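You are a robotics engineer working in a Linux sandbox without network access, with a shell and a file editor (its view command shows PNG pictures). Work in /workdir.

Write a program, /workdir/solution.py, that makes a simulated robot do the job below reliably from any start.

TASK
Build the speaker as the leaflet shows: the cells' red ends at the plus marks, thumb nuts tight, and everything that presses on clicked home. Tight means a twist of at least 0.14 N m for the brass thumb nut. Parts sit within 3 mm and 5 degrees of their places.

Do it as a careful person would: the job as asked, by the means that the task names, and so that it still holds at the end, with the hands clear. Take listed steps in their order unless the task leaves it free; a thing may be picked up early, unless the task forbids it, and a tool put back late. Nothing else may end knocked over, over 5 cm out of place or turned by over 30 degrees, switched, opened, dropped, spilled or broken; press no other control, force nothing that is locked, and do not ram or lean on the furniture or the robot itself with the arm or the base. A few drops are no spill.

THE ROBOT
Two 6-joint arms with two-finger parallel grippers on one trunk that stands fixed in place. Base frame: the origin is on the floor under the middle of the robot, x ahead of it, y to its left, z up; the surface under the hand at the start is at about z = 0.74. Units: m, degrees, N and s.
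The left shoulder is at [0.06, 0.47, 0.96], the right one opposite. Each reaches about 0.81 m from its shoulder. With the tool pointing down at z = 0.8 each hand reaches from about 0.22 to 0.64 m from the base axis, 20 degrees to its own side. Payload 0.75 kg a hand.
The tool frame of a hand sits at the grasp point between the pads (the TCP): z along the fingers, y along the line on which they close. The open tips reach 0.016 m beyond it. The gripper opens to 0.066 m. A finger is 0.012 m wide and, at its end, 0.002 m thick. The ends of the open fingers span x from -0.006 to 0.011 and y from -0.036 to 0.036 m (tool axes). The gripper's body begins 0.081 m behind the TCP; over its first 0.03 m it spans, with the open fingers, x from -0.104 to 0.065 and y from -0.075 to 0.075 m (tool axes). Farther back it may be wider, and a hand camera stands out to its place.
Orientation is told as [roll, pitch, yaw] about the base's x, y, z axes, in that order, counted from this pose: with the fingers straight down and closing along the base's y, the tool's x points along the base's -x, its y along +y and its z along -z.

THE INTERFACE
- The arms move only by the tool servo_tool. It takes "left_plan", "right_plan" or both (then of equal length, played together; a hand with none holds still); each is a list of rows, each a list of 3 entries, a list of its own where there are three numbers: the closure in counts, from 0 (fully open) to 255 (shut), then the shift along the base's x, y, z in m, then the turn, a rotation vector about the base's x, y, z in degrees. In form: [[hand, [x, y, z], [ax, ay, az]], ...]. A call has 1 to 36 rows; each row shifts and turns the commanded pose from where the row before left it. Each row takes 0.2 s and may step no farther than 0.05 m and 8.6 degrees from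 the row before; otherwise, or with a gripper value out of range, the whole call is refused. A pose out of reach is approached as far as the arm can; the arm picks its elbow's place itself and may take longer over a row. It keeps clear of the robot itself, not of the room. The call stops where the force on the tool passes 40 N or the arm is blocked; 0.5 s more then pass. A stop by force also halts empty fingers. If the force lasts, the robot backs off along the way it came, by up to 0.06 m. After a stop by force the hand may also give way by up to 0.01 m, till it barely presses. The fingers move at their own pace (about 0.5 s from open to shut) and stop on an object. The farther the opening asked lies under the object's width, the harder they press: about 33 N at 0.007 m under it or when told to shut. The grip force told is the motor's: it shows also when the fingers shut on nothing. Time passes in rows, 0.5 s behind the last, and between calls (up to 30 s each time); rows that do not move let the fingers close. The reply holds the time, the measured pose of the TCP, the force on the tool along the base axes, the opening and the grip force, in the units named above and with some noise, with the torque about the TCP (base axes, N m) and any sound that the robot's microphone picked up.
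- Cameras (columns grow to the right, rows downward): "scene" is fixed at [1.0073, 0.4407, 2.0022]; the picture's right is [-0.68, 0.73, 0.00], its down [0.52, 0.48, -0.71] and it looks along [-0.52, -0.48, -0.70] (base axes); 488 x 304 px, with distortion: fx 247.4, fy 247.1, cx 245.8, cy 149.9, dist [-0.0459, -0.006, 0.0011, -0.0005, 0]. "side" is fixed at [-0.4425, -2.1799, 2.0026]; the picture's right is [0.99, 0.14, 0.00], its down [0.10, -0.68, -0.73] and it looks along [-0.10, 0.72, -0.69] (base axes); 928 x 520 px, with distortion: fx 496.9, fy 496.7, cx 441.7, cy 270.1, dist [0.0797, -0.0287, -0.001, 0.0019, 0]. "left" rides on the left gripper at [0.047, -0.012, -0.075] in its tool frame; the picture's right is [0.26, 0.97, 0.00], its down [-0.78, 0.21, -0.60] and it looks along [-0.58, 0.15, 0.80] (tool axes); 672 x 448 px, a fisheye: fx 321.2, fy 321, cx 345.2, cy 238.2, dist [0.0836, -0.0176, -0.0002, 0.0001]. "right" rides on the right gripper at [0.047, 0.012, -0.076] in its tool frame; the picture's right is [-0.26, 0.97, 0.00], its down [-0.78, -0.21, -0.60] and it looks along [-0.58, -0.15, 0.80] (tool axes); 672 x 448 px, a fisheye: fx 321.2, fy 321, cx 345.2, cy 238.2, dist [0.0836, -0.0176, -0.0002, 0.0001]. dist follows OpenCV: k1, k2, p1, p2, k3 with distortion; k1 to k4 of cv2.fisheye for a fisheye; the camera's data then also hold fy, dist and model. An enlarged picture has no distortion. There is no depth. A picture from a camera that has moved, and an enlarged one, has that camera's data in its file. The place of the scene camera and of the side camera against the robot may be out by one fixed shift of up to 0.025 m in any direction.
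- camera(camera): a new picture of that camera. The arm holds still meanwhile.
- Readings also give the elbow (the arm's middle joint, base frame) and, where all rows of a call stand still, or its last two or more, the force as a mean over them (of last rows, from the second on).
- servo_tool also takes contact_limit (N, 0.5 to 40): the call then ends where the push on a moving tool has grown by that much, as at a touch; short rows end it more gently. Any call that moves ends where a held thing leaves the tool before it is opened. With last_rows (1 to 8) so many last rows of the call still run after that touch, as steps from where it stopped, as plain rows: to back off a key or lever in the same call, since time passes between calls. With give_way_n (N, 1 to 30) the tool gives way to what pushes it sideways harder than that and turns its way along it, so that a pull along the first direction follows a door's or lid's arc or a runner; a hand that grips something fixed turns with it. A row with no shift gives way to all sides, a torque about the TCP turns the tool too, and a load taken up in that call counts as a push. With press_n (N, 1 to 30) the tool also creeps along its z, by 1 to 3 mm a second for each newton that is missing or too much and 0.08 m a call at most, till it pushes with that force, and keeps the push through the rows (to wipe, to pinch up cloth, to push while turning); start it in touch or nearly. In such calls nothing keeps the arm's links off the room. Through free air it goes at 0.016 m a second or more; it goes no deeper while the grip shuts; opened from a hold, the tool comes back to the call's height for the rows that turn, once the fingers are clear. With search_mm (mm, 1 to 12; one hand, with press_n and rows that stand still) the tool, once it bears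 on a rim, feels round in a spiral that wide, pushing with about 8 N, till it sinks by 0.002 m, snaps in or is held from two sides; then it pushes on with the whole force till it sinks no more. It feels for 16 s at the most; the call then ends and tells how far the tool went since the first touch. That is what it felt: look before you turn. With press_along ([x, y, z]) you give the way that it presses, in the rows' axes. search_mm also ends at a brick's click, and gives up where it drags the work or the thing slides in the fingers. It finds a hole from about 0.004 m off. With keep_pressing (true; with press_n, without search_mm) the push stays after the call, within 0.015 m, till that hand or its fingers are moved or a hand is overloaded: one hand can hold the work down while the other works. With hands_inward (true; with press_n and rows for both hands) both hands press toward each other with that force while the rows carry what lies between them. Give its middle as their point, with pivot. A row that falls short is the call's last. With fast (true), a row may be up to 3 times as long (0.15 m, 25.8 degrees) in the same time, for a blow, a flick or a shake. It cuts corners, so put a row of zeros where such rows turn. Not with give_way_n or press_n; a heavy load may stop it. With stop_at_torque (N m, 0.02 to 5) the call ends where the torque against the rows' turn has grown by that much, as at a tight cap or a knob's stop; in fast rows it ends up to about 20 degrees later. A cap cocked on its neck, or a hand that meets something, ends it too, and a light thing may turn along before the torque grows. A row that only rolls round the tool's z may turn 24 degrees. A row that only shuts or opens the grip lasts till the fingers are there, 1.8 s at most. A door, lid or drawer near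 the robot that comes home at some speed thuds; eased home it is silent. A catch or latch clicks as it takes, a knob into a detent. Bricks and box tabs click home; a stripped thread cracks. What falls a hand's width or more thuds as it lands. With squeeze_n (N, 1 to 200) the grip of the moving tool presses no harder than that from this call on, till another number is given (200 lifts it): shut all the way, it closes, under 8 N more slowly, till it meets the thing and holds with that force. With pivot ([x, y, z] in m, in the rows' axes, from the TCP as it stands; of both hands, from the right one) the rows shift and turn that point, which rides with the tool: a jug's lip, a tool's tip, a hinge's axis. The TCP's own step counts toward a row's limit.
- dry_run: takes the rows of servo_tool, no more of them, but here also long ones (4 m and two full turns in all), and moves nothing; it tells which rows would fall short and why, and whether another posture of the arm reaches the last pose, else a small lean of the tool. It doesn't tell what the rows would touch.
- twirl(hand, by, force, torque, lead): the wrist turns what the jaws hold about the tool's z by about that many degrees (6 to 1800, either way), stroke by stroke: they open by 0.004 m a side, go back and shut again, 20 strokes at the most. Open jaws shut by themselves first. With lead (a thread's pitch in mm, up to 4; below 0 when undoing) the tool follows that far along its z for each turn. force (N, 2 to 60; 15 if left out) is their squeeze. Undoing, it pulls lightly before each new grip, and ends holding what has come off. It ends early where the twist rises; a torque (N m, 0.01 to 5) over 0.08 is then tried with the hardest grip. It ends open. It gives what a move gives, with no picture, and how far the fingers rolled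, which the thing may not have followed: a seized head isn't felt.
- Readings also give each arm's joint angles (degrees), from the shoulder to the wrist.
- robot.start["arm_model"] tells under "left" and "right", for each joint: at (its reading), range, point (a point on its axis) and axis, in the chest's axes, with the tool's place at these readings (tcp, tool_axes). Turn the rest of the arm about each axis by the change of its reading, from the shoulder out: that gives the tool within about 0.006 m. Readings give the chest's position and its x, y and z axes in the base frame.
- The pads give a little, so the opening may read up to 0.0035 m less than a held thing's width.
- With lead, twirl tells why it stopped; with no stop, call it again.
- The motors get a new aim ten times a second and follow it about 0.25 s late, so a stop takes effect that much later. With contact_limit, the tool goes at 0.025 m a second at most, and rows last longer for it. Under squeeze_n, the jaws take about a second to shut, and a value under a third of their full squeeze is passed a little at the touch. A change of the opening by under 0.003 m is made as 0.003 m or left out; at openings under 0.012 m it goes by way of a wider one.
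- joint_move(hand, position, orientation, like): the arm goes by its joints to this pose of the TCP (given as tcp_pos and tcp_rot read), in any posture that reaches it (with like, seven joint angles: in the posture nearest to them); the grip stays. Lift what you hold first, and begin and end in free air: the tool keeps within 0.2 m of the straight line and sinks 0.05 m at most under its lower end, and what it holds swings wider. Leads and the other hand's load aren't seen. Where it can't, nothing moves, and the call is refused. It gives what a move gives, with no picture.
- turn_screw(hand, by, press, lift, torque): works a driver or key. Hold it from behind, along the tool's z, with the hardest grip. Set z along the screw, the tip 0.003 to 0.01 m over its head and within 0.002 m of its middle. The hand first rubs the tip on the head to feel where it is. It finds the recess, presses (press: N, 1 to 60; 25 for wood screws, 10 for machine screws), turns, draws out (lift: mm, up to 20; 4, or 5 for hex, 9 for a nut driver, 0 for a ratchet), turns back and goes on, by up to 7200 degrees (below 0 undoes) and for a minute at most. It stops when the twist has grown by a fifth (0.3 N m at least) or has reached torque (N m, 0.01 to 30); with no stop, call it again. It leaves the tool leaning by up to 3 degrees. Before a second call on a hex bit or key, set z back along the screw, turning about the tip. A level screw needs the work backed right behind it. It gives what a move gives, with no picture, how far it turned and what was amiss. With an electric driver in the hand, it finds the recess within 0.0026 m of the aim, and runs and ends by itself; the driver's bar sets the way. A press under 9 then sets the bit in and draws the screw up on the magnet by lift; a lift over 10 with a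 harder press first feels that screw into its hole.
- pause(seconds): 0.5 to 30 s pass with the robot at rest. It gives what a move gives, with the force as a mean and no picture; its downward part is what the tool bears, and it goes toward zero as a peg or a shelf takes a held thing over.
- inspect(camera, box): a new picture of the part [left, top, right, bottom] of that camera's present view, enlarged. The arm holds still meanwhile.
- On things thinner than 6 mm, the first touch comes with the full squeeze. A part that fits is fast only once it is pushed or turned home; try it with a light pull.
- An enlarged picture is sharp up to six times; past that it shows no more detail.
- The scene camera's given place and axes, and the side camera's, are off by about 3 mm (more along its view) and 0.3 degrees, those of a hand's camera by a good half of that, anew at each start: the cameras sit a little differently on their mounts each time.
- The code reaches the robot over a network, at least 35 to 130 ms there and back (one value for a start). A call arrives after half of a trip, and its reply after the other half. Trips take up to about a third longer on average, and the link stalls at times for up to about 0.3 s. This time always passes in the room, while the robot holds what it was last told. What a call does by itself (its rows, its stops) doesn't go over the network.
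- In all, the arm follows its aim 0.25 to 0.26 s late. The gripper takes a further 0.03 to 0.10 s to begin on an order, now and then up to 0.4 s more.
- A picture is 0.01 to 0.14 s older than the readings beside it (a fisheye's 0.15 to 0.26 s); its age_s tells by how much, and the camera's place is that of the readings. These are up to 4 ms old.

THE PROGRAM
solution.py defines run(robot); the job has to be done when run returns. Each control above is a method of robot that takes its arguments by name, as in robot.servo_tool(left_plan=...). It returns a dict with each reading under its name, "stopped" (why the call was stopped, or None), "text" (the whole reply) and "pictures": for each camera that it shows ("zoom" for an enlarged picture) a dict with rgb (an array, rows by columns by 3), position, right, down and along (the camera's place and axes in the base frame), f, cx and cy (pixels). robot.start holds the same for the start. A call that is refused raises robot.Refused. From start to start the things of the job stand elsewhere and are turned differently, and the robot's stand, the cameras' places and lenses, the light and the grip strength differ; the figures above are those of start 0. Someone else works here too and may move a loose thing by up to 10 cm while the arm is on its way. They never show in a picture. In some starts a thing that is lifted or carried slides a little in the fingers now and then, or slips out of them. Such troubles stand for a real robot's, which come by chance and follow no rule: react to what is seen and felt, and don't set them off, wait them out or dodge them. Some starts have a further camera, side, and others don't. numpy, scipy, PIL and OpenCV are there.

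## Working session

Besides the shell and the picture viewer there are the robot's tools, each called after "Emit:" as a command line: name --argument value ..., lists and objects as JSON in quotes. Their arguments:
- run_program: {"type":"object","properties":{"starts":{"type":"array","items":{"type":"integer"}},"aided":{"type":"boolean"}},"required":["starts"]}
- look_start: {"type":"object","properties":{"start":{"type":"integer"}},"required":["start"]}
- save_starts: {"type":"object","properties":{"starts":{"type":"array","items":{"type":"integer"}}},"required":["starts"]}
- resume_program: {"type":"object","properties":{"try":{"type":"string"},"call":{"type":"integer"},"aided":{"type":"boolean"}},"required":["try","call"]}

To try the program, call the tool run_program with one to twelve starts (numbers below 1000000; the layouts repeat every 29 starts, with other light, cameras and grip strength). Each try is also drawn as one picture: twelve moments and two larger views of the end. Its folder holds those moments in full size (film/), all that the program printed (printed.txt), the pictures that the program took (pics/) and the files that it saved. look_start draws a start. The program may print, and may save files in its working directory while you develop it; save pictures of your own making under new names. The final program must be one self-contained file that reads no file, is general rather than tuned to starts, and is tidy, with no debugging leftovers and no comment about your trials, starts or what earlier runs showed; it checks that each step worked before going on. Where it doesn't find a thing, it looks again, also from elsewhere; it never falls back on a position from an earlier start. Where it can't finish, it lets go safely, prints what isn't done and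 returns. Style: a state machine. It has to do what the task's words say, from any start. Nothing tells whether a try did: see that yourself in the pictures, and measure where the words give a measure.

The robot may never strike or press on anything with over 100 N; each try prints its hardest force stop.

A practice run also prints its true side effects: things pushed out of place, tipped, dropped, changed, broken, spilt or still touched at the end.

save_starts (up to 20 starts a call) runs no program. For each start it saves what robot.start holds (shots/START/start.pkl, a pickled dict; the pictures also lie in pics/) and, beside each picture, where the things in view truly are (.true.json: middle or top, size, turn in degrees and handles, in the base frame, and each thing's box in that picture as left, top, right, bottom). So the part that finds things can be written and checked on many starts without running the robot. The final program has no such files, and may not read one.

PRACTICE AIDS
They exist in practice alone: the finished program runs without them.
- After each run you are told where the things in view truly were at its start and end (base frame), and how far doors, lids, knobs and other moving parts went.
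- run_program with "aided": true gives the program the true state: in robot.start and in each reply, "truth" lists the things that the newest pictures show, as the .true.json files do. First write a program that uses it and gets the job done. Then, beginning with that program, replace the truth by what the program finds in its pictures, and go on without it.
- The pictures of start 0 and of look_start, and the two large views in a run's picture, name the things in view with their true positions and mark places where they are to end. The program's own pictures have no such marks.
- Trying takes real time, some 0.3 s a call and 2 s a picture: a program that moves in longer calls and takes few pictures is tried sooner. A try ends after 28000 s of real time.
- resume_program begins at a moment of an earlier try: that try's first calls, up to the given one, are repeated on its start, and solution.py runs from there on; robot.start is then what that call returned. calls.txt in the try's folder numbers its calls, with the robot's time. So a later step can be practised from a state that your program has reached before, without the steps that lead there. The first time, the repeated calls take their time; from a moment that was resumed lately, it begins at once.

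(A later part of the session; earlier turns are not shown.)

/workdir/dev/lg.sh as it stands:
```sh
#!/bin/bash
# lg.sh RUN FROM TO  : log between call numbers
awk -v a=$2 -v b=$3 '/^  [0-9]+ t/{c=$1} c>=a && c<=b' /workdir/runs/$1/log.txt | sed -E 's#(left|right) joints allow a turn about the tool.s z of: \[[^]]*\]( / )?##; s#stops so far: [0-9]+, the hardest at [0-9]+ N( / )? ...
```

```bash
cd /workdir && cat src/b2_kit.py
```

```text
# ---------------------------------------------------------------- the kit (mm; x along the speaker, y toward the knob)

TABLE_Z = 0.74
TRAY_Z = TABLE_Z + 4 * MM
WALL_TOP, BOARD_SEAT, PANEL_SEAT = 44.1, 30.5, 45.9
PANEL_TOP = PANEL_SEAT + 4
STEM_SHOULDER = BOARD_SEAT + 20
STUD_PLACES = [(x, y) for x in (-117, 117) for y in (-41, 41)]
STUD_PROFILE = [(2.9, PANEL_SEAT, 0), (2.9, 59.0, 0), (1.95, 60.2, 1)]
STEM_PROFILE = [(4.95, 2.4, 1), (4.95, 20.0, 1), (2.7, 20.0, 0), (2.7, 24.5, 0), (1.4, 26.9, 1)]
SHAFT_PROFILE = [(4.2, 13.2, 1), (4.2, 20.0, 1), (2.7, 20.0, 0), (2.7, 24.5, 0), (1.4, 26.9, 1)]


def turned_shape(name, profile, circles=(), colours=(), count=32):
    """An upright turned part. Circles are (radius, height) on its top, the first being its rim."""
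    radius = max(r for r, _, _ in profile)
    shape = Shape(name, (-radius, -radius, profile[0][1]), (radius, radius, profile[-1][1]), round_about=2)
    shape.lathe(profile, count=count)
    for k, (r, z) in enumerate(circles):
        shape.circle(0, 0, z, r, count if k == 0 else count // 2)
    del shape.lines[:1]
    for tone, r, z in colours:
        shape.colour(tone, ring_points(r, z + 0.2, 6))
    return shape


def add_pins(shape):
    for x in (-42, 42):
        shape.lathe([(2.05, BOARD_SEAT, 0), (2.05, 35.6, 0), (0.8, 38.4, 1)], x, 22, 8)


def shell_shape():
    shape = Shape("shell", (-130, -55, 0), (130, 55, 60))
    shape.box(0, 0, 130, 55, 0, 5.5)
    shape.rectangle(0, 0, WALL_TOP, 130, 55, 6)
    shape.rectangle(0, 0, 2, 130, 55, 8, top=False)
    a, b = 6.75, 1.7
    plus = np.array([(a, -b), (a, b), (b, b), (b, a), (-b, a), (-b, b), (-a, b), (-a, -b), (-b, -b), (-b, -a), (b, -a), (b, -b)])
    for side in (-1, 1):
        shape.box(side * 128.75, 0, 1.25, 55, 0, WALL_TOP)
        shape.box(0, side * 53.75, 130, 1.25, 0, WALL_TOP)
        shape.mark(stroke((side * 127.5, -30, WALL_TOP), (side * 127.5, 30, WALL_TOP), 4), top=False)
        shape.mark(stroke((-100, side * 52.5, WALL_TOP), (100, side * 52.5, WALL_TOP), 10), top=False)
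        row = side * 17.55
        shape.outline(plus + (side * 54, row), 5.7)
        shape.rectangle(-side * 54, row, 5.7, a, b)
        shape.box(0, row, 25, 4.9, 5, 9.2, 7)
        shape.colour("red", [(side * 54 + dx, row, 6) for dx in (-3, 0, 3)])
        for end in (-1, 1):
            for y in (6.4, 28.6):
                shape.box(end * 21, side * y, 3, 1.45, 5, 18.9, 6)
            shape.box(end * 34.5, row, 1, 5, 5, 23.1, 4)
            shape.lathe([(3.8, 6, 0), (3.8, BOARD_SEAT, 1)], end * 42, side * 22, 8)
    for x, y in STUD_PLACES:
        shape.lathe([(7.5, 6, 0), (7.5, PANEL_SEAT, 1)], x, y, 10)
        shape.lathe(STUD_PROFILE, x, y, 10)
    add_pins(shape)
    shape.colour("dark", [(x, y, 45) for x in (-100, -50, 0, 50, 100) for y in (-49, 49)] + [(x, 0, 45) for x in (-122, 122)])
    return shape


def pins_shape():
    shape = Shape("pins", (-46, 18, BOARD_SEAT), (46, 26, 39))
    add_pins(shape)
    return shape


def panel_shape():
    shape = Shape("front panel", (-130, -55, 0), (130, 55, 4))
    shape.box(0, 0, 130, 55, 0, 4, 6)
    shape.rectangle(0, 0, 0, 130, 55, 6, top=False)
    for x, y in STUD_PLACES:
        shape.circle(x, y, 4, 3.6, 12)
    for side in (-1, 1):
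        shape.circle(side * 114, 0, 4, 8, 24)
        shape.circle(side * 68, 0, 4, 23.5, 40)
    for x in (-24, 0, 24):
        shape.circle(x, -20, 4, 6.2, 10)
        for y in (-37.85, -31.25):
            shape.mark(stroke((x - 8, y, 4), (x + 8, y, 4), 4))
    shape.circle(0, 16, 4, 6.2, 10)
    shape.colour("green", [(x, -34.5, 4.2) for x in (-29, -24, -19)])
    shape.colour("orange", [(x, -34.5, 4.2) for x in (19, 24, 29)])
    shape.colour("grey", [(x, y, 4.2) for x in (-95, 95) for y in (-42, 42)] + [(0, 42, 4.2)])
    return shape


def board_shape():
    shape = Shape("amplifier board", (-48, -30, 0), (48, 30, 27))
    shape.box(0, 0, 48, 30, 0, 2.4, 4)
    shape.rectangle(0, 0, 0, 48, 30, 10, top=False)
    for x in (-42, 42):
        shape.circle(x, 22, 2.4, 2.65, 10)
    for x in (-24, 0, 24):
        shape.lathe(STEM_PROFILE, x, -20, 8)
    shape.box(0, 16, 7.85, 7.85, 2.4, 13.2, 4)
    shape.rectangle(0, 16, 2.4, 7.85, 7.85, 5, top=False)
    shape.lathe(SHAFT_PROFILE, 0, 16, 8)
    for y in (-2, 10):
        shape.lathe([(3.85, 2.4, 0), (3.85, 10.8, 1)], 29, y, 10)
    shape.box(-29, 1, 6.9, 6.9, 2.4, 4.6, 4)
    shape.colour("green", [(x, y, 2.6) for x, y in ((-42, -12), (-42, 10), (-25, 22), (25, 24), (42, 8), (42, -22), (-12, -4), (12, -4))])
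    shape.colour("blue", [(x, 16 + y, 13.4) for x in (-6, 6) for y in (-6, 6)])
    return shape


def cell_shape():
    shape = Shape("cell", (-32.5, -9, -9), (32.5, 9, 9), round_about=0)
    shape.lathe([(9, -32.5, 1), (9, 19.5, 1), (9, 32.3, 1)], count=28, rotation=turn((0, np.pi / 2, 0)))
    shape.top_lines += [stroke((x, -6, 7.5), (x, 6, 7.5), 6) for x in (-32.5, 19.5, 32.3)]
    shape.colour("red", [(x, y, 8.4) for x in (23, 28) for y in (-4, 4)])
    shape.colour("blue", [(x, y, 8.4) for x in (-28, -8, 14) for y in (-4, 4)])
    return shape


def tray_shape():
    shape = Shape("tray", (-150, -135, 0), (150, 135, 10))
    shape.rectangle(0, 0, 10, 148, 133, 10)
    return shape


def fingers_shape(opening):
    """Both fingers, in the tool's frame."""
    shape = Shape("fingers", (-10, -42, -10), (13, 42, 17))
    for side in (-1, 1):
        def place(points):
            return (np.array(points, float) + (0, opening / MM / 2, 0)) * (1, side, 1)
        shape.block(place([(x, y, 16.4) for x in (-1.8, 8.7) for y in (0, 1.5)] + [(x, y, -32) for x in (-21, 19) for y in (0, 23.5)]))
        shape.block(place(box_corners((-30, 0, -62), (25, 33, -40))))
        shape.mark(stroke(*place([(8.7, 0, 16.4), (-1.84, 0, 16.4)]), 8))
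        shape.mark(stroke(*place([(-1.84, 0.17, 16.4), (-11.7, 3.03, -10.4)]), 12))
        shape.mark(stroke(*place([(8.7, 0.62, 16.4), (14.22, 12.22, -10.4)]), 12))
    return shape


def cap_shape(name, tone):
    return turned_shape(name, [(7.5, 0, 1), (7.5, 12.7, 0), (6.8, 14.1, 1)], [(7.2, 13.6)], [(tone, 4.5, 14.1)])


def peg_shape(name, profile, lift):
    """What stands out of the panel of a stud, stem or shaft, from the panel's top."""
    profile = [(r, max(z + lift - PANEL_TOP, 0.0), crease) for r, z, crease in profile]
    return turned_shape(name, profile, [profile[-1][:2]], count=20)


SHELL, PINS, TRAY = shell_shape(), pins_shape(), tray_shape()
STUD = peg_shape("stud", STUD_PROFILE, 0)
STEM = peg_shape("stem", STEM_PROFILE, BOARD_SEAT)
SHAFT = peg_shape("shaft", SHAFT_PROFILE, BOARD_SEAT)


class Part:
    """A kind of part and how it is held: the width between the pads, the spot (x, y) between them, how low the
    fingertips go, and the headings of the hand. entry is its way from the first touch to its seat, rest how high it
    lies in its tray, top where the fingertips can press on it."""

    def __init__(self, shape, width, tips, entry, spot=(0, 0), headings=(0,), clicks=True, rest=0, top=None):
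        self.shape, self.name, self.clicks = shape, shape.name, clicks
        self.width, self.entry, self.rest = width * MM, entry * MM, TRAY_Z + rest * MM
        self.spot, self.headings = np.array([*spot, tips]) * MM, np.array(headings) * DEG
        self.round = shape.round_about == 2
        self.top = shape.corners[:, 2].max() if top is None else top * MM


CELL = Part(cell_shape(), 18, -4.5, 13, headings=(0, 180), rest=9, top=6.7)
BOARD = Part(board_shape(), 15.7, 4.5, 8.2, (0, 16), (0, 90, 180, 270), rest=9, top=13.2)
PANEL = Part(panel_shape(), 39.2, -2, 14, (-110.4, 0), (90, 270), clicks=False, rest=14)
NUT = Part(turned_shape("thumb nut", [(7, 0, 0), (7, 3, 0), (10.8, 3, 1), (10.8, 13, 1)], [(10.8, 13), (3.3, 13)],
                        [("yellow", 7.5, 13)]), 21.5, 2.0, 10, clicks=False)
DRIVER = Part(turned_shape("driver", [(14.8, 0, 1), (14.8, 10.5, 1), (22.8, 27.8, 0), (26, 27.8, 1), (26, 39, 1)],
                           [(26, 39), (23, 39)], [("dark", 15, 39)], 40), 52, 30, 27.8, clicks=False)
GRILLE = Part(turned_shape("grille", [(29.6, 0, 1), (29.6, 15.9, 1)], [(29.6, 15.9), (26.35, 15.9)],
                           [("red", 28, 15.9)], 48), 59.2, 4, 13)
TWEETER = Part(turned_shape("tweeter", [(7.1, 0, 1), (7.1, 8.3, 0), (10.5, 8.3, 1), (10.5, 18.5, 0), (9.7, 19.5, 0)],
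                            [(10.3, 19), (7, 19.5)], [("dark", 8.7, 19.5)]), 21, 10, 8.3)
KNOB = Part(turned_shape("volume knob", [(11.5, 0, 1), (11.5, 16.8, 1), (10.7, 17.9, 1)], [(11.1, 17.4)],
                         [("grey", 7, 17.9)]), 23, 5, 7)
GREEN_CAP = Part(cap_shape("green cap", "green"), 15, 4, 7)
WHITE_CAP = Part(cap_shape("white cap", "pale"), 15, 4, 7)
ORANGE_CAP = Part(cap_shape("orange cap", "orange"), 15, 4, 7)


class Step:
    """A part and its seat in the shell's frame; peg is the shape on the panel that it slips over."""

    def __init__(self, part, x, y, z, yaw=0.0, peg=None):
        self.part, self.peg = part, peg
        self.seat = frame(about_z(yaw * DEG), np.array([x, y, z]) * MM)
        self.done, self.fast, self.tries = False, part in (PANEL, DRIVER), 0


def leaflet():
    return ([Step(CELL, 0, 17.5, 19), Step(CELL, 0, -17.5, 19, 180), Step(BOARD, 0, 0, BOARD_SEAT), Step(PANEL, 0, 0, PANEL_SEAT)]
            + [Step(NUT, x, y, PANEL_TOP, peg=STUD) for x, y in STUD_PLACES]
            + [Step(DRIVER, x, 0, PANEL_TOP - 27.8) for x in (-68, 68)]
            + [Step(GRILLE, x, 0, PANEL_TOP) for x in (-68, 68)]
            + [Step(TWEETER, x, 0, PANEL_TOP - 8.3) for x in (-114, 114)]
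            + [Step(KNOB, 0, 16, STEM_SHOULDER, peg=SHAFT)]
            + [Step(cap, x, -20, STEM_SHOULDER, peg=STEM) for cap, x in ((GREEN_CAP, -24), (WHITE_CAP, 0), (ORANGE_CAP, 24))])
```

```bash
cd /workdir && grep -n "heard" runs/01[5-9]*/log.txt runs/02[0-8]*/log.txt | cut -c1-200; grep -n "STATE" runs/018_start19/log.txt | tail -20
```

```text
runs/018_start19/log.txt:294:  160 t226 servo l n2 d[ 0.   0.3 -3. ] -> p[272.2  -1.4 773.1] F[-2.9  3.5 11.9] T[0.26 0.22 0.05] o17.2 g33 left joints allow a turn about the tool's z of: [150.0, -200.
runs/018_start19/log.txt:356:  211 t286 servo l n2 d[ 0.3  2.  -5.2] -> p[306.2  -2.9 794.3] F[-5.4  6.3 10.4] T[-0.28 -0.03  0.04] o14.8 g33 left joints allow a turn about the tool's z of: [140.0, -2
runs/018_start25/log.txt:231:  112 t176 servo l n2 d[ 1.2  0.6 -1.3] -> p[309.  -61.2 770.2] F[-5.1 10.3 10.2] T[-0.34 -0.02  0.03] o17.0 g33 left joints allow a turn about the tool's z of: [150.0, -1
runs/018_start25/log.txt:286:  156 t230 servo l n2 d[-1.  1. -5.] -> p[273.7 -62.7 767.8] F[-3.6  9.  11. ] T[-0.3  -0.03  0.01] o17.0 g33 left joints allow a turn about the tool's z of: [150.0, -190.
runs/018_start3/log.txt:252:  123 t187 servo l n2 d[ 2.4  1.1 -1.6] -> p[344.8 -14.2 766.3] F[-5.8  9.9 11. ] T[-0.15 -0.09 -0.01] o17.1 g33 left joints allow a turn about the tool's z of: [140.0, -21
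runs/018_start3/log.txt:333:  171 t245 servo l n10 d[0. 0. 0.] {'press_n': 30, 'press_along': [0, 0, -1]}-> p[309.  -11.9 760. ] F[ 0.6 -1.4  2.9] T[-0.07  0.14  0.13] o15.9 g33 left joints allow a tu
runs/018_start8/log.txt:398:  254 t341 servo l n2 d[-0.2  0.6 -3.4] -> p[429.2  23.3 767.1] F[ 3.4 -2.3 12.3] T[ 0.31  0.05 -0.04] o17.2 g33 left joints allow a turn about the tool's z of: [130.0, -22
runs/024_start19/log.txt:83:  285 t409 twirl l n0 d {'by': 1800, 'torque': 0.2, 'lead': 1.0}-> p[249.9 120.7 821.7] F[-1.5  3.2  1.4] T[-0.16  0.01  0.08] o0.0 g22 heard: thud / fingers rolled: 30.0 /
runs/024_start19/log.txt:106:heard: thud
192:STATE shift_shell call 79 step -1 None right t130 real150
193:STATE choose call 79 step -1 None right t130 real151
196:STATE pick call 80 step 0 cell left t134 real154
210:STATE place call 92 step 0 cell left t150 real170
239:STATE press call 116 step 0 cell left t175 real209
243:STATE check call 119 step 0 cell left t180 real217
247:STATE choose call 122 step 0 cell left t184 real220
249:STATE pick call 122 step 1 cell left t184 real220
271:STATE place call 141 step 1 cell left t206 real247
303:STATE press call 168 step 1 cell left t235 real291
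307:STATE check call 171 step 1 cell left t240 real301
311:STATE choose call 174 step 1 cell left t244 real304
313:STATE pick call 174 step 2 amplifier board left t244 real304
332:STATE place call 191 step 2 amplifier board left t264 real325
363:STATE press call 217 step 2 amplifier board left t293 real370
366:STATE check call 219 step 2 amplifier board left t296 real375
369:STATE choose call 221 step 2 amplifier board left t299 real377
371:STATE pick call 221 step 3 front panel left t299 real377
385:STATE place call 233 step 3 front panel left t316 real395
407:STATE recover call 242 step 3 front panel left t331 real425
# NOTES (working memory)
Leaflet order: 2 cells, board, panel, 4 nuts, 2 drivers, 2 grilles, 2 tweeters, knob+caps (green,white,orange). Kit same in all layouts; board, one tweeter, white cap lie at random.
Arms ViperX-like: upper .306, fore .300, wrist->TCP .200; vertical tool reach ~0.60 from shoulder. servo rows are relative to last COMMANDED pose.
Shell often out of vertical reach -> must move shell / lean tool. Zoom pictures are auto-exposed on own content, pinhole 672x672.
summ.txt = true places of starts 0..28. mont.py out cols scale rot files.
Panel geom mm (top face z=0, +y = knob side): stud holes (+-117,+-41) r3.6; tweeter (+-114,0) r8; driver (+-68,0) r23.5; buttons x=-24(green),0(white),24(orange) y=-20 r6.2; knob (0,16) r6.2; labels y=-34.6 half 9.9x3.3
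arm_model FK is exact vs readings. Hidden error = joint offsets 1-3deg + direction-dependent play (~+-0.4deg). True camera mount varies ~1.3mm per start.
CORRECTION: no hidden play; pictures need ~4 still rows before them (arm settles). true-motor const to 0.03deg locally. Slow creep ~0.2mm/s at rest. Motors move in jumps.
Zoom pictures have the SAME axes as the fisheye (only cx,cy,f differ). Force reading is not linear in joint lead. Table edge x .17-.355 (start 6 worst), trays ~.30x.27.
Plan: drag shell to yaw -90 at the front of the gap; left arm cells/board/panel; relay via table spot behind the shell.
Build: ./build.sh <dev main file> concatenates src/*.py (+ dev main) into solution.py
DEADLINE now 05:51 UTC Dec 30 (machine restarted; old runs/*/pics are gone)
!!! An endless loop in solution.py blocks run_program for 28000 s (lost 23 h that way). NO while True; always build with dev/guard.py watchdog. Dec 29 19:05 restarted work.
```

```bash
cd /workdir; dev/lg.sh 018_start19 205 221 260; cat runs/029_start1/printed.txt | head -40
```

```text
 205 t281 l n2 d[0.4 1.5 -0.7] -> p[305.8 -1.4 802.2] F[7. -13.4 -4.5] T[0.12 0.17 0.09] o14.8 g33 
 206 t282 l n2 d[-1. 3.2 -16.] -> p[304.7 -2.1 797.7] F[-1.8 1.1 0.8] T[-0.16 -0.22 -0.12] o14.8 g33 
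 207 t282 l n2 d[3.2 0.8 -1.6] -> p[305. -1.7 797.3] F[-6. 10.4 0.8] T[-0.3 0.03 0.05] o14.8 g33 
 208 t284 l n2 d[-0.4 -1.9 -3.6] -> p[306. -3.2 796.7] F[-2.6 4.2 5.5] T[0.16 -0.01 -0.01] o14.8 g33 
 209 t284 l n2 d[-1.4 3.2 -4.4] -> p[305.8 -3. 795.4] F[1.8 -4.4 7.5] T[-0.05 0.21 0.02] o14.8 g33 
 210 t285 l n2 d[1.4 0.7 -1.4] -> p[305.9 -3. 795.4] F[-4.6 8.9 7.1] T[-0.35 -0.23 -0.05] o14.8 g33 
 211 t286 l n2 d[0.3 2. -5.2] -> p[306.2 -2.9 794.3] F[-5.4 6.3 10.4] T[-0.28 -0.03 0.04] o14.8 g33 heard: snap / 
 212 t287 l n2 d[-1.1 1.1 -2.1] -> p[306.2 -2.9 794.1] F[1.9 -6.8 13.8] T[0.42 0.3 0.09] o14.8 g33 
 213 t288 l n2 d[-0.6 1.1 -1.9] -> p[306.2 -2.9 794.] F[-4. 4.7 13.] T[-0.41 0.04 0.1] o14.8 g32 
 214 t289 l n2 d[-0.6 0.5 -1.8] -> p[306.2 -2.9 794.] F[2.3 -7.4 17.3] T[0.38 0.12 0.08] o14.8 g33 
 215 t290 l n2 d[-0.4 1. -1.8] -> p[306.2 -2.9 794.] F[2.5 -7.5 17.9] T[0.43 0.18 0.02] o14.8 g34 
 216 t291 l n2 d[0. -0.4 0.4] -> p[306.2 -2.9 794.] F[-3. 4.5 15.8] T[-0.42 -0.07 0.] o14.8 g33 
 217 t293 l n6 d[2.7 -3.3 7.2] -> p[306.2 -2.9 794.] F[-6.2 8.5 9.2] T[-0.43 -0.12 0.1] o14.8 g33 
STATE press call 217 step 2 amplifier board left t293 real370
 218 t294 l n4 d[0. 0. 0.] -> p[306.7 -2.2 792.5] F[-4.2 5. 9.9] T[-0.19 0.03 0.03] o23.0 g0 
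 219 t296 l n5 d[0.9 -3.4 58.2] -> p[306.2 4.9 823.3] F[0.7 -1.9 -6.3] T[-0.18 0.01 0.05] o22.8 g0 
STATE check call 219 step 2 amplifier board left t296 real375
 220 t299 l n10 d[-4.7 -0.8 46.2] -> p[305.9 0.7 875.6] F[6.7 -12.3 -2.5] T[0.23 0.01 -0.07] o22.8 g0 
 view 40 left call 221 (306.2 -3.3 876.1 | 9.5 -17.6 -59.8)
STATE choose call 221 step 2 amplifier board left t299 real377
 plan left lean 0 spot None
STATE pick call 221 step 3 front panel left t299 real377
Not done: amplifier board, front panel, thumb nut, thumb nut, thumb nut, thumb nut, driver, driver, grille, grille, tweeter, tweeter, volume knob, green cap, white cap, orange cap
calls 246 pics 48 sim 355 real 478
```

```bash
cd /workdir && cat src/f_plan.py src/g_bench.py
```

```text
# ---------------------------------------------------------------- planning

LEANS = np.array([0, 6, 12, 17, 22, 27, -8]) * DEG
HOVER = 0.045
FINGER_POINTS = np.array([(x, y, z) for z, xs, ys in ((16.4, (-1.8, 3.5, 8.7), (0.8,)), (8, (-5, 10.5), (0.5, 5)), (0, (-8, 2, 12), (8.5,)),
                                                      (-10, (-12, 1, 14), (13,)), (-30, (-20, 18), (22,)))
                          for x in xs for y in ys]) * MM
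BODY_POINTS = np.array([(x, y, z) for x, z in ((72, -62), (40, -55), (-104, -81)) for y in (-35, 0, 35)]) * MM


def hand_points(opening):
    finger = FINGER_POINTS + (0, opening / 2, 0)
    return np.r_[finger, finger * (1, -1, 1), BODY_POINTS]


def clearance(poses, opening, obstacles):
    """For each tool pose, about how far the hand stays from the obstacles (shape, pose), up to 0.01 m."""
    points = np.einsum("nij,kj->nki", poses[:, :3, :3], hand_points(opening)) + poses[:, None, :3, 3]
    room = np.full(points.shape[:2], 0.01)
    for shape, pose in obstacles:
        local = carry(inverse(pose), points)
        near = (np.abs(local - shape.middle) < shape.size / 2 + 0.01).all(-1)
        for planes in shape.blocks if near.any() else ():
            room[near] = np.minimum(room[near], (local[near] @ planes[:, :3].T + planes[:, 3]).max(1))
    return room.min(1)


def grip_pose(spot, heading, lean, pad_x=3 * MM):
    """The tool pose with the pads over the spot and the lowest fingertip at its height."""
    pose = tool_pose((0, 0, 0), heading, lean)
    pad, tips = carry(pose, (pad_x, 0, 11 * MM)), carry(pose, [(-1.8 * MM, 0, 16.4 * MM), (8.7 * MM, 0, 16.4 * MM)])
    pose[:3, 3] = spot - (pad[0], pad[1], tips[:, 2].min())
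    return pose


def jaw_width(part):
    return min(part.width + (0.009 if part is CELL else 0.012), OPEN_WIDTH)


def best_spin(arm, part, place, grip, obstacles, opening):
    """The cost of the best way to have the part at this place with this grip, and the part's pose for it."""
    spins = np.arange(0, 360 if part.round else 1, 10) * DEG
    poses = np.array([place @ frame(about_z(spin)) for spin in spins])
    tools = poses @ grip
    strain = np.maximum(arm.strain(tools), arm.strain(shift(z=part.entry + 0.03) @ tools))
    twist = np.abs(wrap(heading_of(tools) - arm.bearing(tools[:, :3, 3])))
    cost = np.where(strain < 1, strain ** 2 + 0.15 * twist, np.inf)
    if np.isfinite(cost).any():
        cost += 1.5 * np.maximum(1 - clearance(tools, opening, obstacles) / (4 * MM), 0) ** 2
    best = int(np.argmin(cost))
    return cost[best], poses[best]


def plan_grip(arm, part, source, target, loose, built, leans=LEANS):
    """The best grip that suits both places: (cost, tool pose in the part's frame, the part's pose as picked)."""
    best = (np.inf, None, None)
    for heading in part.headings:
        for lean in leans:
            grip = grip_pose(part.spot, heading, lean)
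            cost, picked = best_spin(arm, part, source, grip, loose, jaw_width(part))
            if np.isfinite(cost):
                cost += best_spin(arm, part, target, grip, built, part.width + 0.006)[0] + 0.6 * (lean / (20 * DEG)) ** 2
            if cost < best[0]:
                best = (cost, grip, picked)
    return best


def footprint(shape, pose, count=13):
    low, high = shape.corners.min(0), shape.corners.max(0)
    if shape.round_about == 2:
        return carry(pose, ring_points(high[0], 0, 8))
    corners = np.array([(low[0], low[1], 0), (high[0], low[1], 0), (high[0], high[1], 0), (low[0], high[1], 0)])
    return carry(pose, np.vstack([np.linspace(a, b, count) for a, b in zip(corners, np.roll(corners, -1, axis=0))]))


def flat_distance(shape, poses, points):
    """How far the nearest of the points lies outside the shape's outline from above, for each pose."""
    local = np.einsum("nki,nij->nkj", points - poses[:, None, :3, 3], poses[:, :3, :3])[..., :2]
    if shape.round_about == 2:
        return np.linalg.norm(local, axis=-1).min(1) - shape.size[0] / 2
    beyond = np.abs(local) - shape.size[:2] / 2
    return (np.linalg.norm(np.maximum(beyond, 0), axis=-1) + np.minimum(beyond.max(-1), 0)).min(1)


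def flat_poses(xs, ys, yaws, z=TABLE_Z):
    return np.array([frame(about_z(yaw), (x, y, z)) for x, y, yaw in zip(xs, ys, yaws)])


def shell_trouble(poses, left, right, table_edge):
    """By how much (m) the worst of the later steps would be out of easy reach, for each pose of the shell."""
    def beyond(arm, x, y, allowance):
        place = poses[:, :2, :2] @ (x * MM, y * MM) + poses[:, :2, 3]
        return np.linalg.norm(place - arm.shoulder[:2], axis=1) - (arm.upper_arm + arm.forearm - 0.035) - allowance

    terms = [beyond(left, 0, y, 0.055) for y in (-18, 18)] + [beyond(left, -110, 0, 0.0), beyond(right, -24, 0, 0.06)]
    terms += [np.minimum(beyond(left, x, y, 0.0), beyond(right, x, y, 0.0)) for x, y in STUD_PLACES]
    nearest = np.min([poses[:, 0, :2] @ np.multiply(place, MM) + poses[:, 0, 3] for place in STUD_PLACES], axis=0)
    return np.max(terms, axis=0) + 10 * np.maximum(max(table_edge + 0.016, 0.24) - nearest, 0)


def shell_grips():
    """Ways to take the shell by a wall, and how good each is."""
    walls = [((x, y * 53.75), heading) for x in (0, -45, 45, -85, 85) for y in (-1, 1) for heading in (0, 180)]
    walls += [((x * 128.75, 0), heading) for x in (-1, 1) for heading in (90, 270)]
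    grips = [(grip_pose(np.array([*spot, WALL_TOP - 15]) * MM, heading * DEG, lean * DEG), abs(spot[0]) / 400 + lean / 60)
             for spot, heading in walls for lean in (0, 12, 24)]
    return np.array([grip for grip, _ in grips]), np.array([cost for _, cost in grips])


def plan_drag(arms, start, goal, obstacles, table_edge):
    """The first stretch of the best way to slide the shell to the goal: (arm, grip, the shell's poses on the way)."""
    spots = flat_poses(*np.array(np.meshgrid(table_edge + np.arange(0.1, 0.25, 0.01), goal[1, 3] + np.arange(-0.1, 0.1, 0.005), 0.0)).reshape(3, -1))
    room = np.linalg.norm(spots[:, None, :2, 3] - obstacles[:, :2], axis=2).min(1) - np.hypot(0.13, 0.055)
    worth = np.minimum(room, 0.015) - 0.05 * np.linalg.norm((spots - goal)[:, :2, 3], axis=1)
    hub = spots[np.argmax(worth), :2, 3]
    first, least = np.r_[start[:2, 3], yaw_of(start)], wrap(yaw_of(goal) - yaw_of(start))
    grips, grip_costs = shell_grips()
    best = (np.inf, None)
    for swing in (least, least - np.sign(least) * 2 * np.pi):
        last = np.r_[goal[:2, 3], first[2] + swing]
        for corners in ([first, last], [first, np.r_[hub, first[2]], np.r_[hub, last[2]], last],
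                        [first, np.r_[first[0], hub[1], first[2]], np.r_[hub, first[2]], np.r_[hub, last[2]], last]):
            path = [first]
            for a, b in zip(corners, corners[1:]):
                path += list(np.linspace(a, b, int(np.linalg.norm((b - a) * (1, 1, 0.14)) / 0.012) + 2)[1:])
            poses = flat_poses(*np.array(path).T)
            room = flat_distance(SHELL, poses, obstacles)
            cost = 300 * max(0.0, min(0.006, room[0], room[-1]) - room.min()) + 0.01 * len(poses)
            tools = poses[:, None] @ grips
            strain = np.array([arm.strain(tools) for arm in arms])
            usable = np.array([arm.strain(shift(z=0.035) @ tools) for arm in arms]) < 1
            usable &= strain < 0.9
            stretch, at = None, 0
            for _ in range(4):
                lengths = np.cumprod(usable[:, at:], axis=1).sum(1)
                k, g = np.unravel_index(np.argmax(lengths - grip_costs - strain[:, at:].mean(1).clip(0, 1) / 2), lengths.shape)
                if lengths[k, g] < 2:
                    break
                stretch = stretch or (arms[k], grips[g], poses[:lengths[k, g]])
                at, cost = at + lengths[k, g] - 1, cost + 1
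                if at == len(poses) - 1:
                    break
            cost += 0.3 * (len(poses) - 1 - at)
            if stretch and cost < best[0]:
                best = (cost, stretch)
    return best[1]


# ---------------------------------------------------------------- the bench

PANEL_REGION, GRILLE_REGION, SHELL_REGION = (0.555, 0.275), (0.485, -0.345), (0.49, -0.02)
SURVEY_ANGLES = ((0.25, 45, 0), (0.22, -45, 12))
CLOSE_ANGLES = ((0.28, 0, 0), (0.15, 35, 0), (0.15, -35, 0))
FOUND = 0.55


class Item:
    """A loose part where it was last seen."""

    def __init__(self, part, seen):
        self.part, self.pose, self.score = part, seen.pose, seen.score


def loose_spread(part, across):
    """How far a loose part may lie from where it is believed to be."""
    return leeway(7, 5, across, 5) if part is BOARD else leeway(0.6, 4, across, 3)


def spot_parts(view, part, centre, extent, others):
    """All parts of a kind that lie in a region of the view."""
    shape, found = part.shape, []
    turns = np.arange(0, 1 if part.round else 360, 4 if part is PANEL else 7) * DEG
    pitch = np.clip(shape.size.max() / 12, 1.5 * MM, 4 * MM)
    for start in view.seek(shape, frame(None, (*centre[:2], part.rest)), extent, turns, pitch, 7 if part is NUT else 4, others):
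        prior = covariance(shape, start, loose_spread(part, 4))
        seen = view.fit(shape, start, prior, 2 * pitch, others)
        for tilt in np.array([(10, 0), (-10, 0), (0, 10), (0, -10)]) * DEG if part is BOARD and not found else ():
            if 0.2 < seen.score < 0.75:
                other = view.fit(shape, start, prior, 2 * pitch, others, nudge(start, np.r_[tilt, 0, 0, 0, 0]))
                seen = max(seen, other, key=lambda sighting: sighting.score)
        if seen.score > FOUND and seen.shown > 0.45:
            found.append(Item(part, seen))
    return found


class Bench:
    """What is known of the table: the shell, what is built into it, the trays and the loose parts."""

    def __init__(self):
        self.steps = leaflet()
        self.shell = None
        self.stock, self.trays = [], {}
        self.table_edge = None

    @property
    def closed(self):
        return any(step.done for step in self.steps if step.part is PANEL)

    def built(self):
        return [(SHELL, self.shell)] + [(step.part.shape, self.shell @ step.seat) for step in self.steps if step.done]

    def loose(self, but=None):
        return [(item.part.shape, item.pose) for item in self.stock if item is not but]

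    def wanted(self):
        return list(dict.fromkeys(step.part for step in self.steps if not step.done))

    def obstacles(self):
        """Points round all that stands on the table but the shell."""
        return np.vstack([footprint(TRAY, tray, 30) for tray in self.trays.values()]
                         + [footprint(shape, pose) for shape, pose in self.loose()])

    def enter(self, item):
        """Adds a loose part, unless a better sighting claims its place or enough of its kind are known."""
        def clash(other):
            apart = np.linalg.norm((item.pose - other.pose)[:2, 3])
            if item.part is other.part:
                return apart < 0.8 * item.part.shape.size[:2].min()
            big, small = sorted((item, other), key=lambda entry: -entry.part.shape.size[0])
            return flat_distance(big.part.shape, big.pose[None], small.pose[None, :3, 3])[0] < (-0.005 if big.part is BOARD else 0)

        rivals = [other for other in self.stock if clash(other)]
        if all(other.score * other.part.shape.size[0] ** 0.2 < item.score * item.part.shape.size[0] ** 0.2 for other in rivals):
            self.stock = [other for other in self.stock if other not in rivals] + [item]
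        kind = sorted((other for other in self.stock if other.part is item.part), key=lambda other: -other.score)
        needed = sum(step.part is item.part and not step.done for step in self.steps)
        self.stock = [other for other in self.stock if other not in kind[needed:]]

    def take_in(self, view, centre, extent, parts):
        for part in parts:
            for item in spot_parts(view, part, centre, extent, self.built()):
                self.enter(item)

    def patches(self):
        """The middles of the patches of table where loose parts may lie, and the arm that sees each best."""
        left, right = self.trays["left"], self.trays["right"]
        middle = (left[:3, 3] + right[:3, 3]) / 2
        near = [("left", carry(left, (-0.06, 0, 0))), ("left", middle + (-0.08, 0.03, 0)), ("left", middle + (0.08, 0.03, 0)),
                ("right", carry(right, (-0.07, 0, 0))), ("right", carry(right, (0.07, 0, 0))),
                ("right", middle + (-0.08, -0.1, 0)), ("right", middle + (0.08, -0.1, 0))]
        far = [(side, carry(self.trays[side], (x, y * sign, 0))) for side, sign in (("left", 1), ("right", -1))
               for x, y in ((0.1, 0), (-0.1, 0.17), (0.08, 0.17), (-0.17, 0), (0.22, 0))]
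        return near, far

    def sight_speaker(self, view, across, near=None):
        """Fits the shell, or the panel once that is on; gives the sighting as one of the shell."""
        seat = shift(z=PANEL_SEAT * MM * self.closed)
        shape = PANEL.shape if self.closed else SHELL
        others = [thing for thing in self.built()[1:] if thing[0] is not shape]
        pivot = None if near is None else frame(None, near)
        seen = pinpoint(view, shape, self.shell @ seat, leeway(0.6, 0.4 + across / 5, across, 3), others, pivot)
        seen.pose = seen.pose @ inverse(seat)
        return seen

    def faces_right_way(self, view, pose):
        """The shell looks alike when turned round but for two pins: above 0 if they are where this pose has them."""
        spread = leeway(0.1, 0.1, 0.3, 0.3)
        scores = [view.fit(PINS, guess, spread, 0.5 * MM).agreement for guess in (pose, pose @ frame(about_z(np.pi)))]
        return scores[0] - scores[1]

    def find_table_edge(self, view):
        """The table's near edge: the first line across the view, nearer than the trays, where its colour ends."""
        limit = min(footprint(TRAY, tray)[:, 0].min() for tray in self.trays.values()) - 0.012
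        middle = (self.trays["left"][1, 3] + self.trays["right"][1, 3]) / 2
        xs = limit - np.arange(0, 0.12, 0.001)
        grid = np.stack(np.meshgrid(xs, middle + np.arange(-0.1, 0.2, 0.004), [TABLE_Z], indexing="ij"), -1)[:, :, 0]
        seen = view.shows(grid.reshape(-1, 3), self.built()).reshape(grid.shape[:2])
        colours = view.sample(view.image, view.project(grid))
        both = seen[5:] & seen[:-5]
        changed = np.linalg.norm(colours[5:] - colours[:-5], axis=2) > 0.12 * np.linalg.norm(colours[:-5], axis=2)
        lines = np.flatnonzero((changed & both).sum(1) > np.maximum(0.75 * both.sum(1), 15))
        self.table_edge = xs[lines[0] + 5] if len(lines) else limit

    def best_place(self, left, right):
        """Where on the free table the shell is easiest to work on."""
        middle = (self.trays["left"][1, 3] + self.trays["right"][1, 3]) / 2
        grid = np.meshgrid(max(self.table_edge, 0.22) + np.arange(0.058, 0.16, 0.006), middle + np.arange(-0.08, 0.081, 0.006),
                           np.arange(-120, -59, 5) * DEG)
        poses = flat_poses(*np.array(grid).reshape(3, -1))
        room = flat_distance(SHELL, poses, self.obstacles())
        cost = shell_trouble(poses, left, right, self.table_edge) + 10 * np.maximum(0.008 - room, 0)
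        return poses[np.argmin(cost + 0.01 * np.abs(poses[:, 0, 0]))]

    def resting_spots(self, part):
        """Free places, on the panel or the table, where one hand can leave a part for the other."""
        radius = part.shape.size[0] / 2
        spots = []
        if self.closed and radius < 0.027:
            spots = [self.shell @ shift(x * MM, y * MM, PANEL_TOP * MM) for x in (-85, -42, 42, 85) for y in (-42, 42)]
        grid = np.meshgrid(self.table_edge + np.arange(0.04, 0.4, 0.02), np.arange(-0.16, 0.161, 0.04), [0.0])
        table = flat_poses(*np.array(grid).reshape(3, -1))
        obstacles = np.vstack([self.obstacles(), footprint(SHELL, self.shell, 27)])
        free = (flat_distance(part.shape, table, obstacles) > 0.018)
        for shape, pose in [(SHELL, self.shell)] + [(TRAY, tray) for tray in self.trays.values()]:
            free &= (np.abs(carry(inverse(pose), table[:, :3, 3])[:, :2]) > shape.size[:2] / 2).any(1)
        spots += sorted(table[free], key=lambda spot: spot[0, 3] + abs(spot[1, 3]))[:10]
        return spots
```

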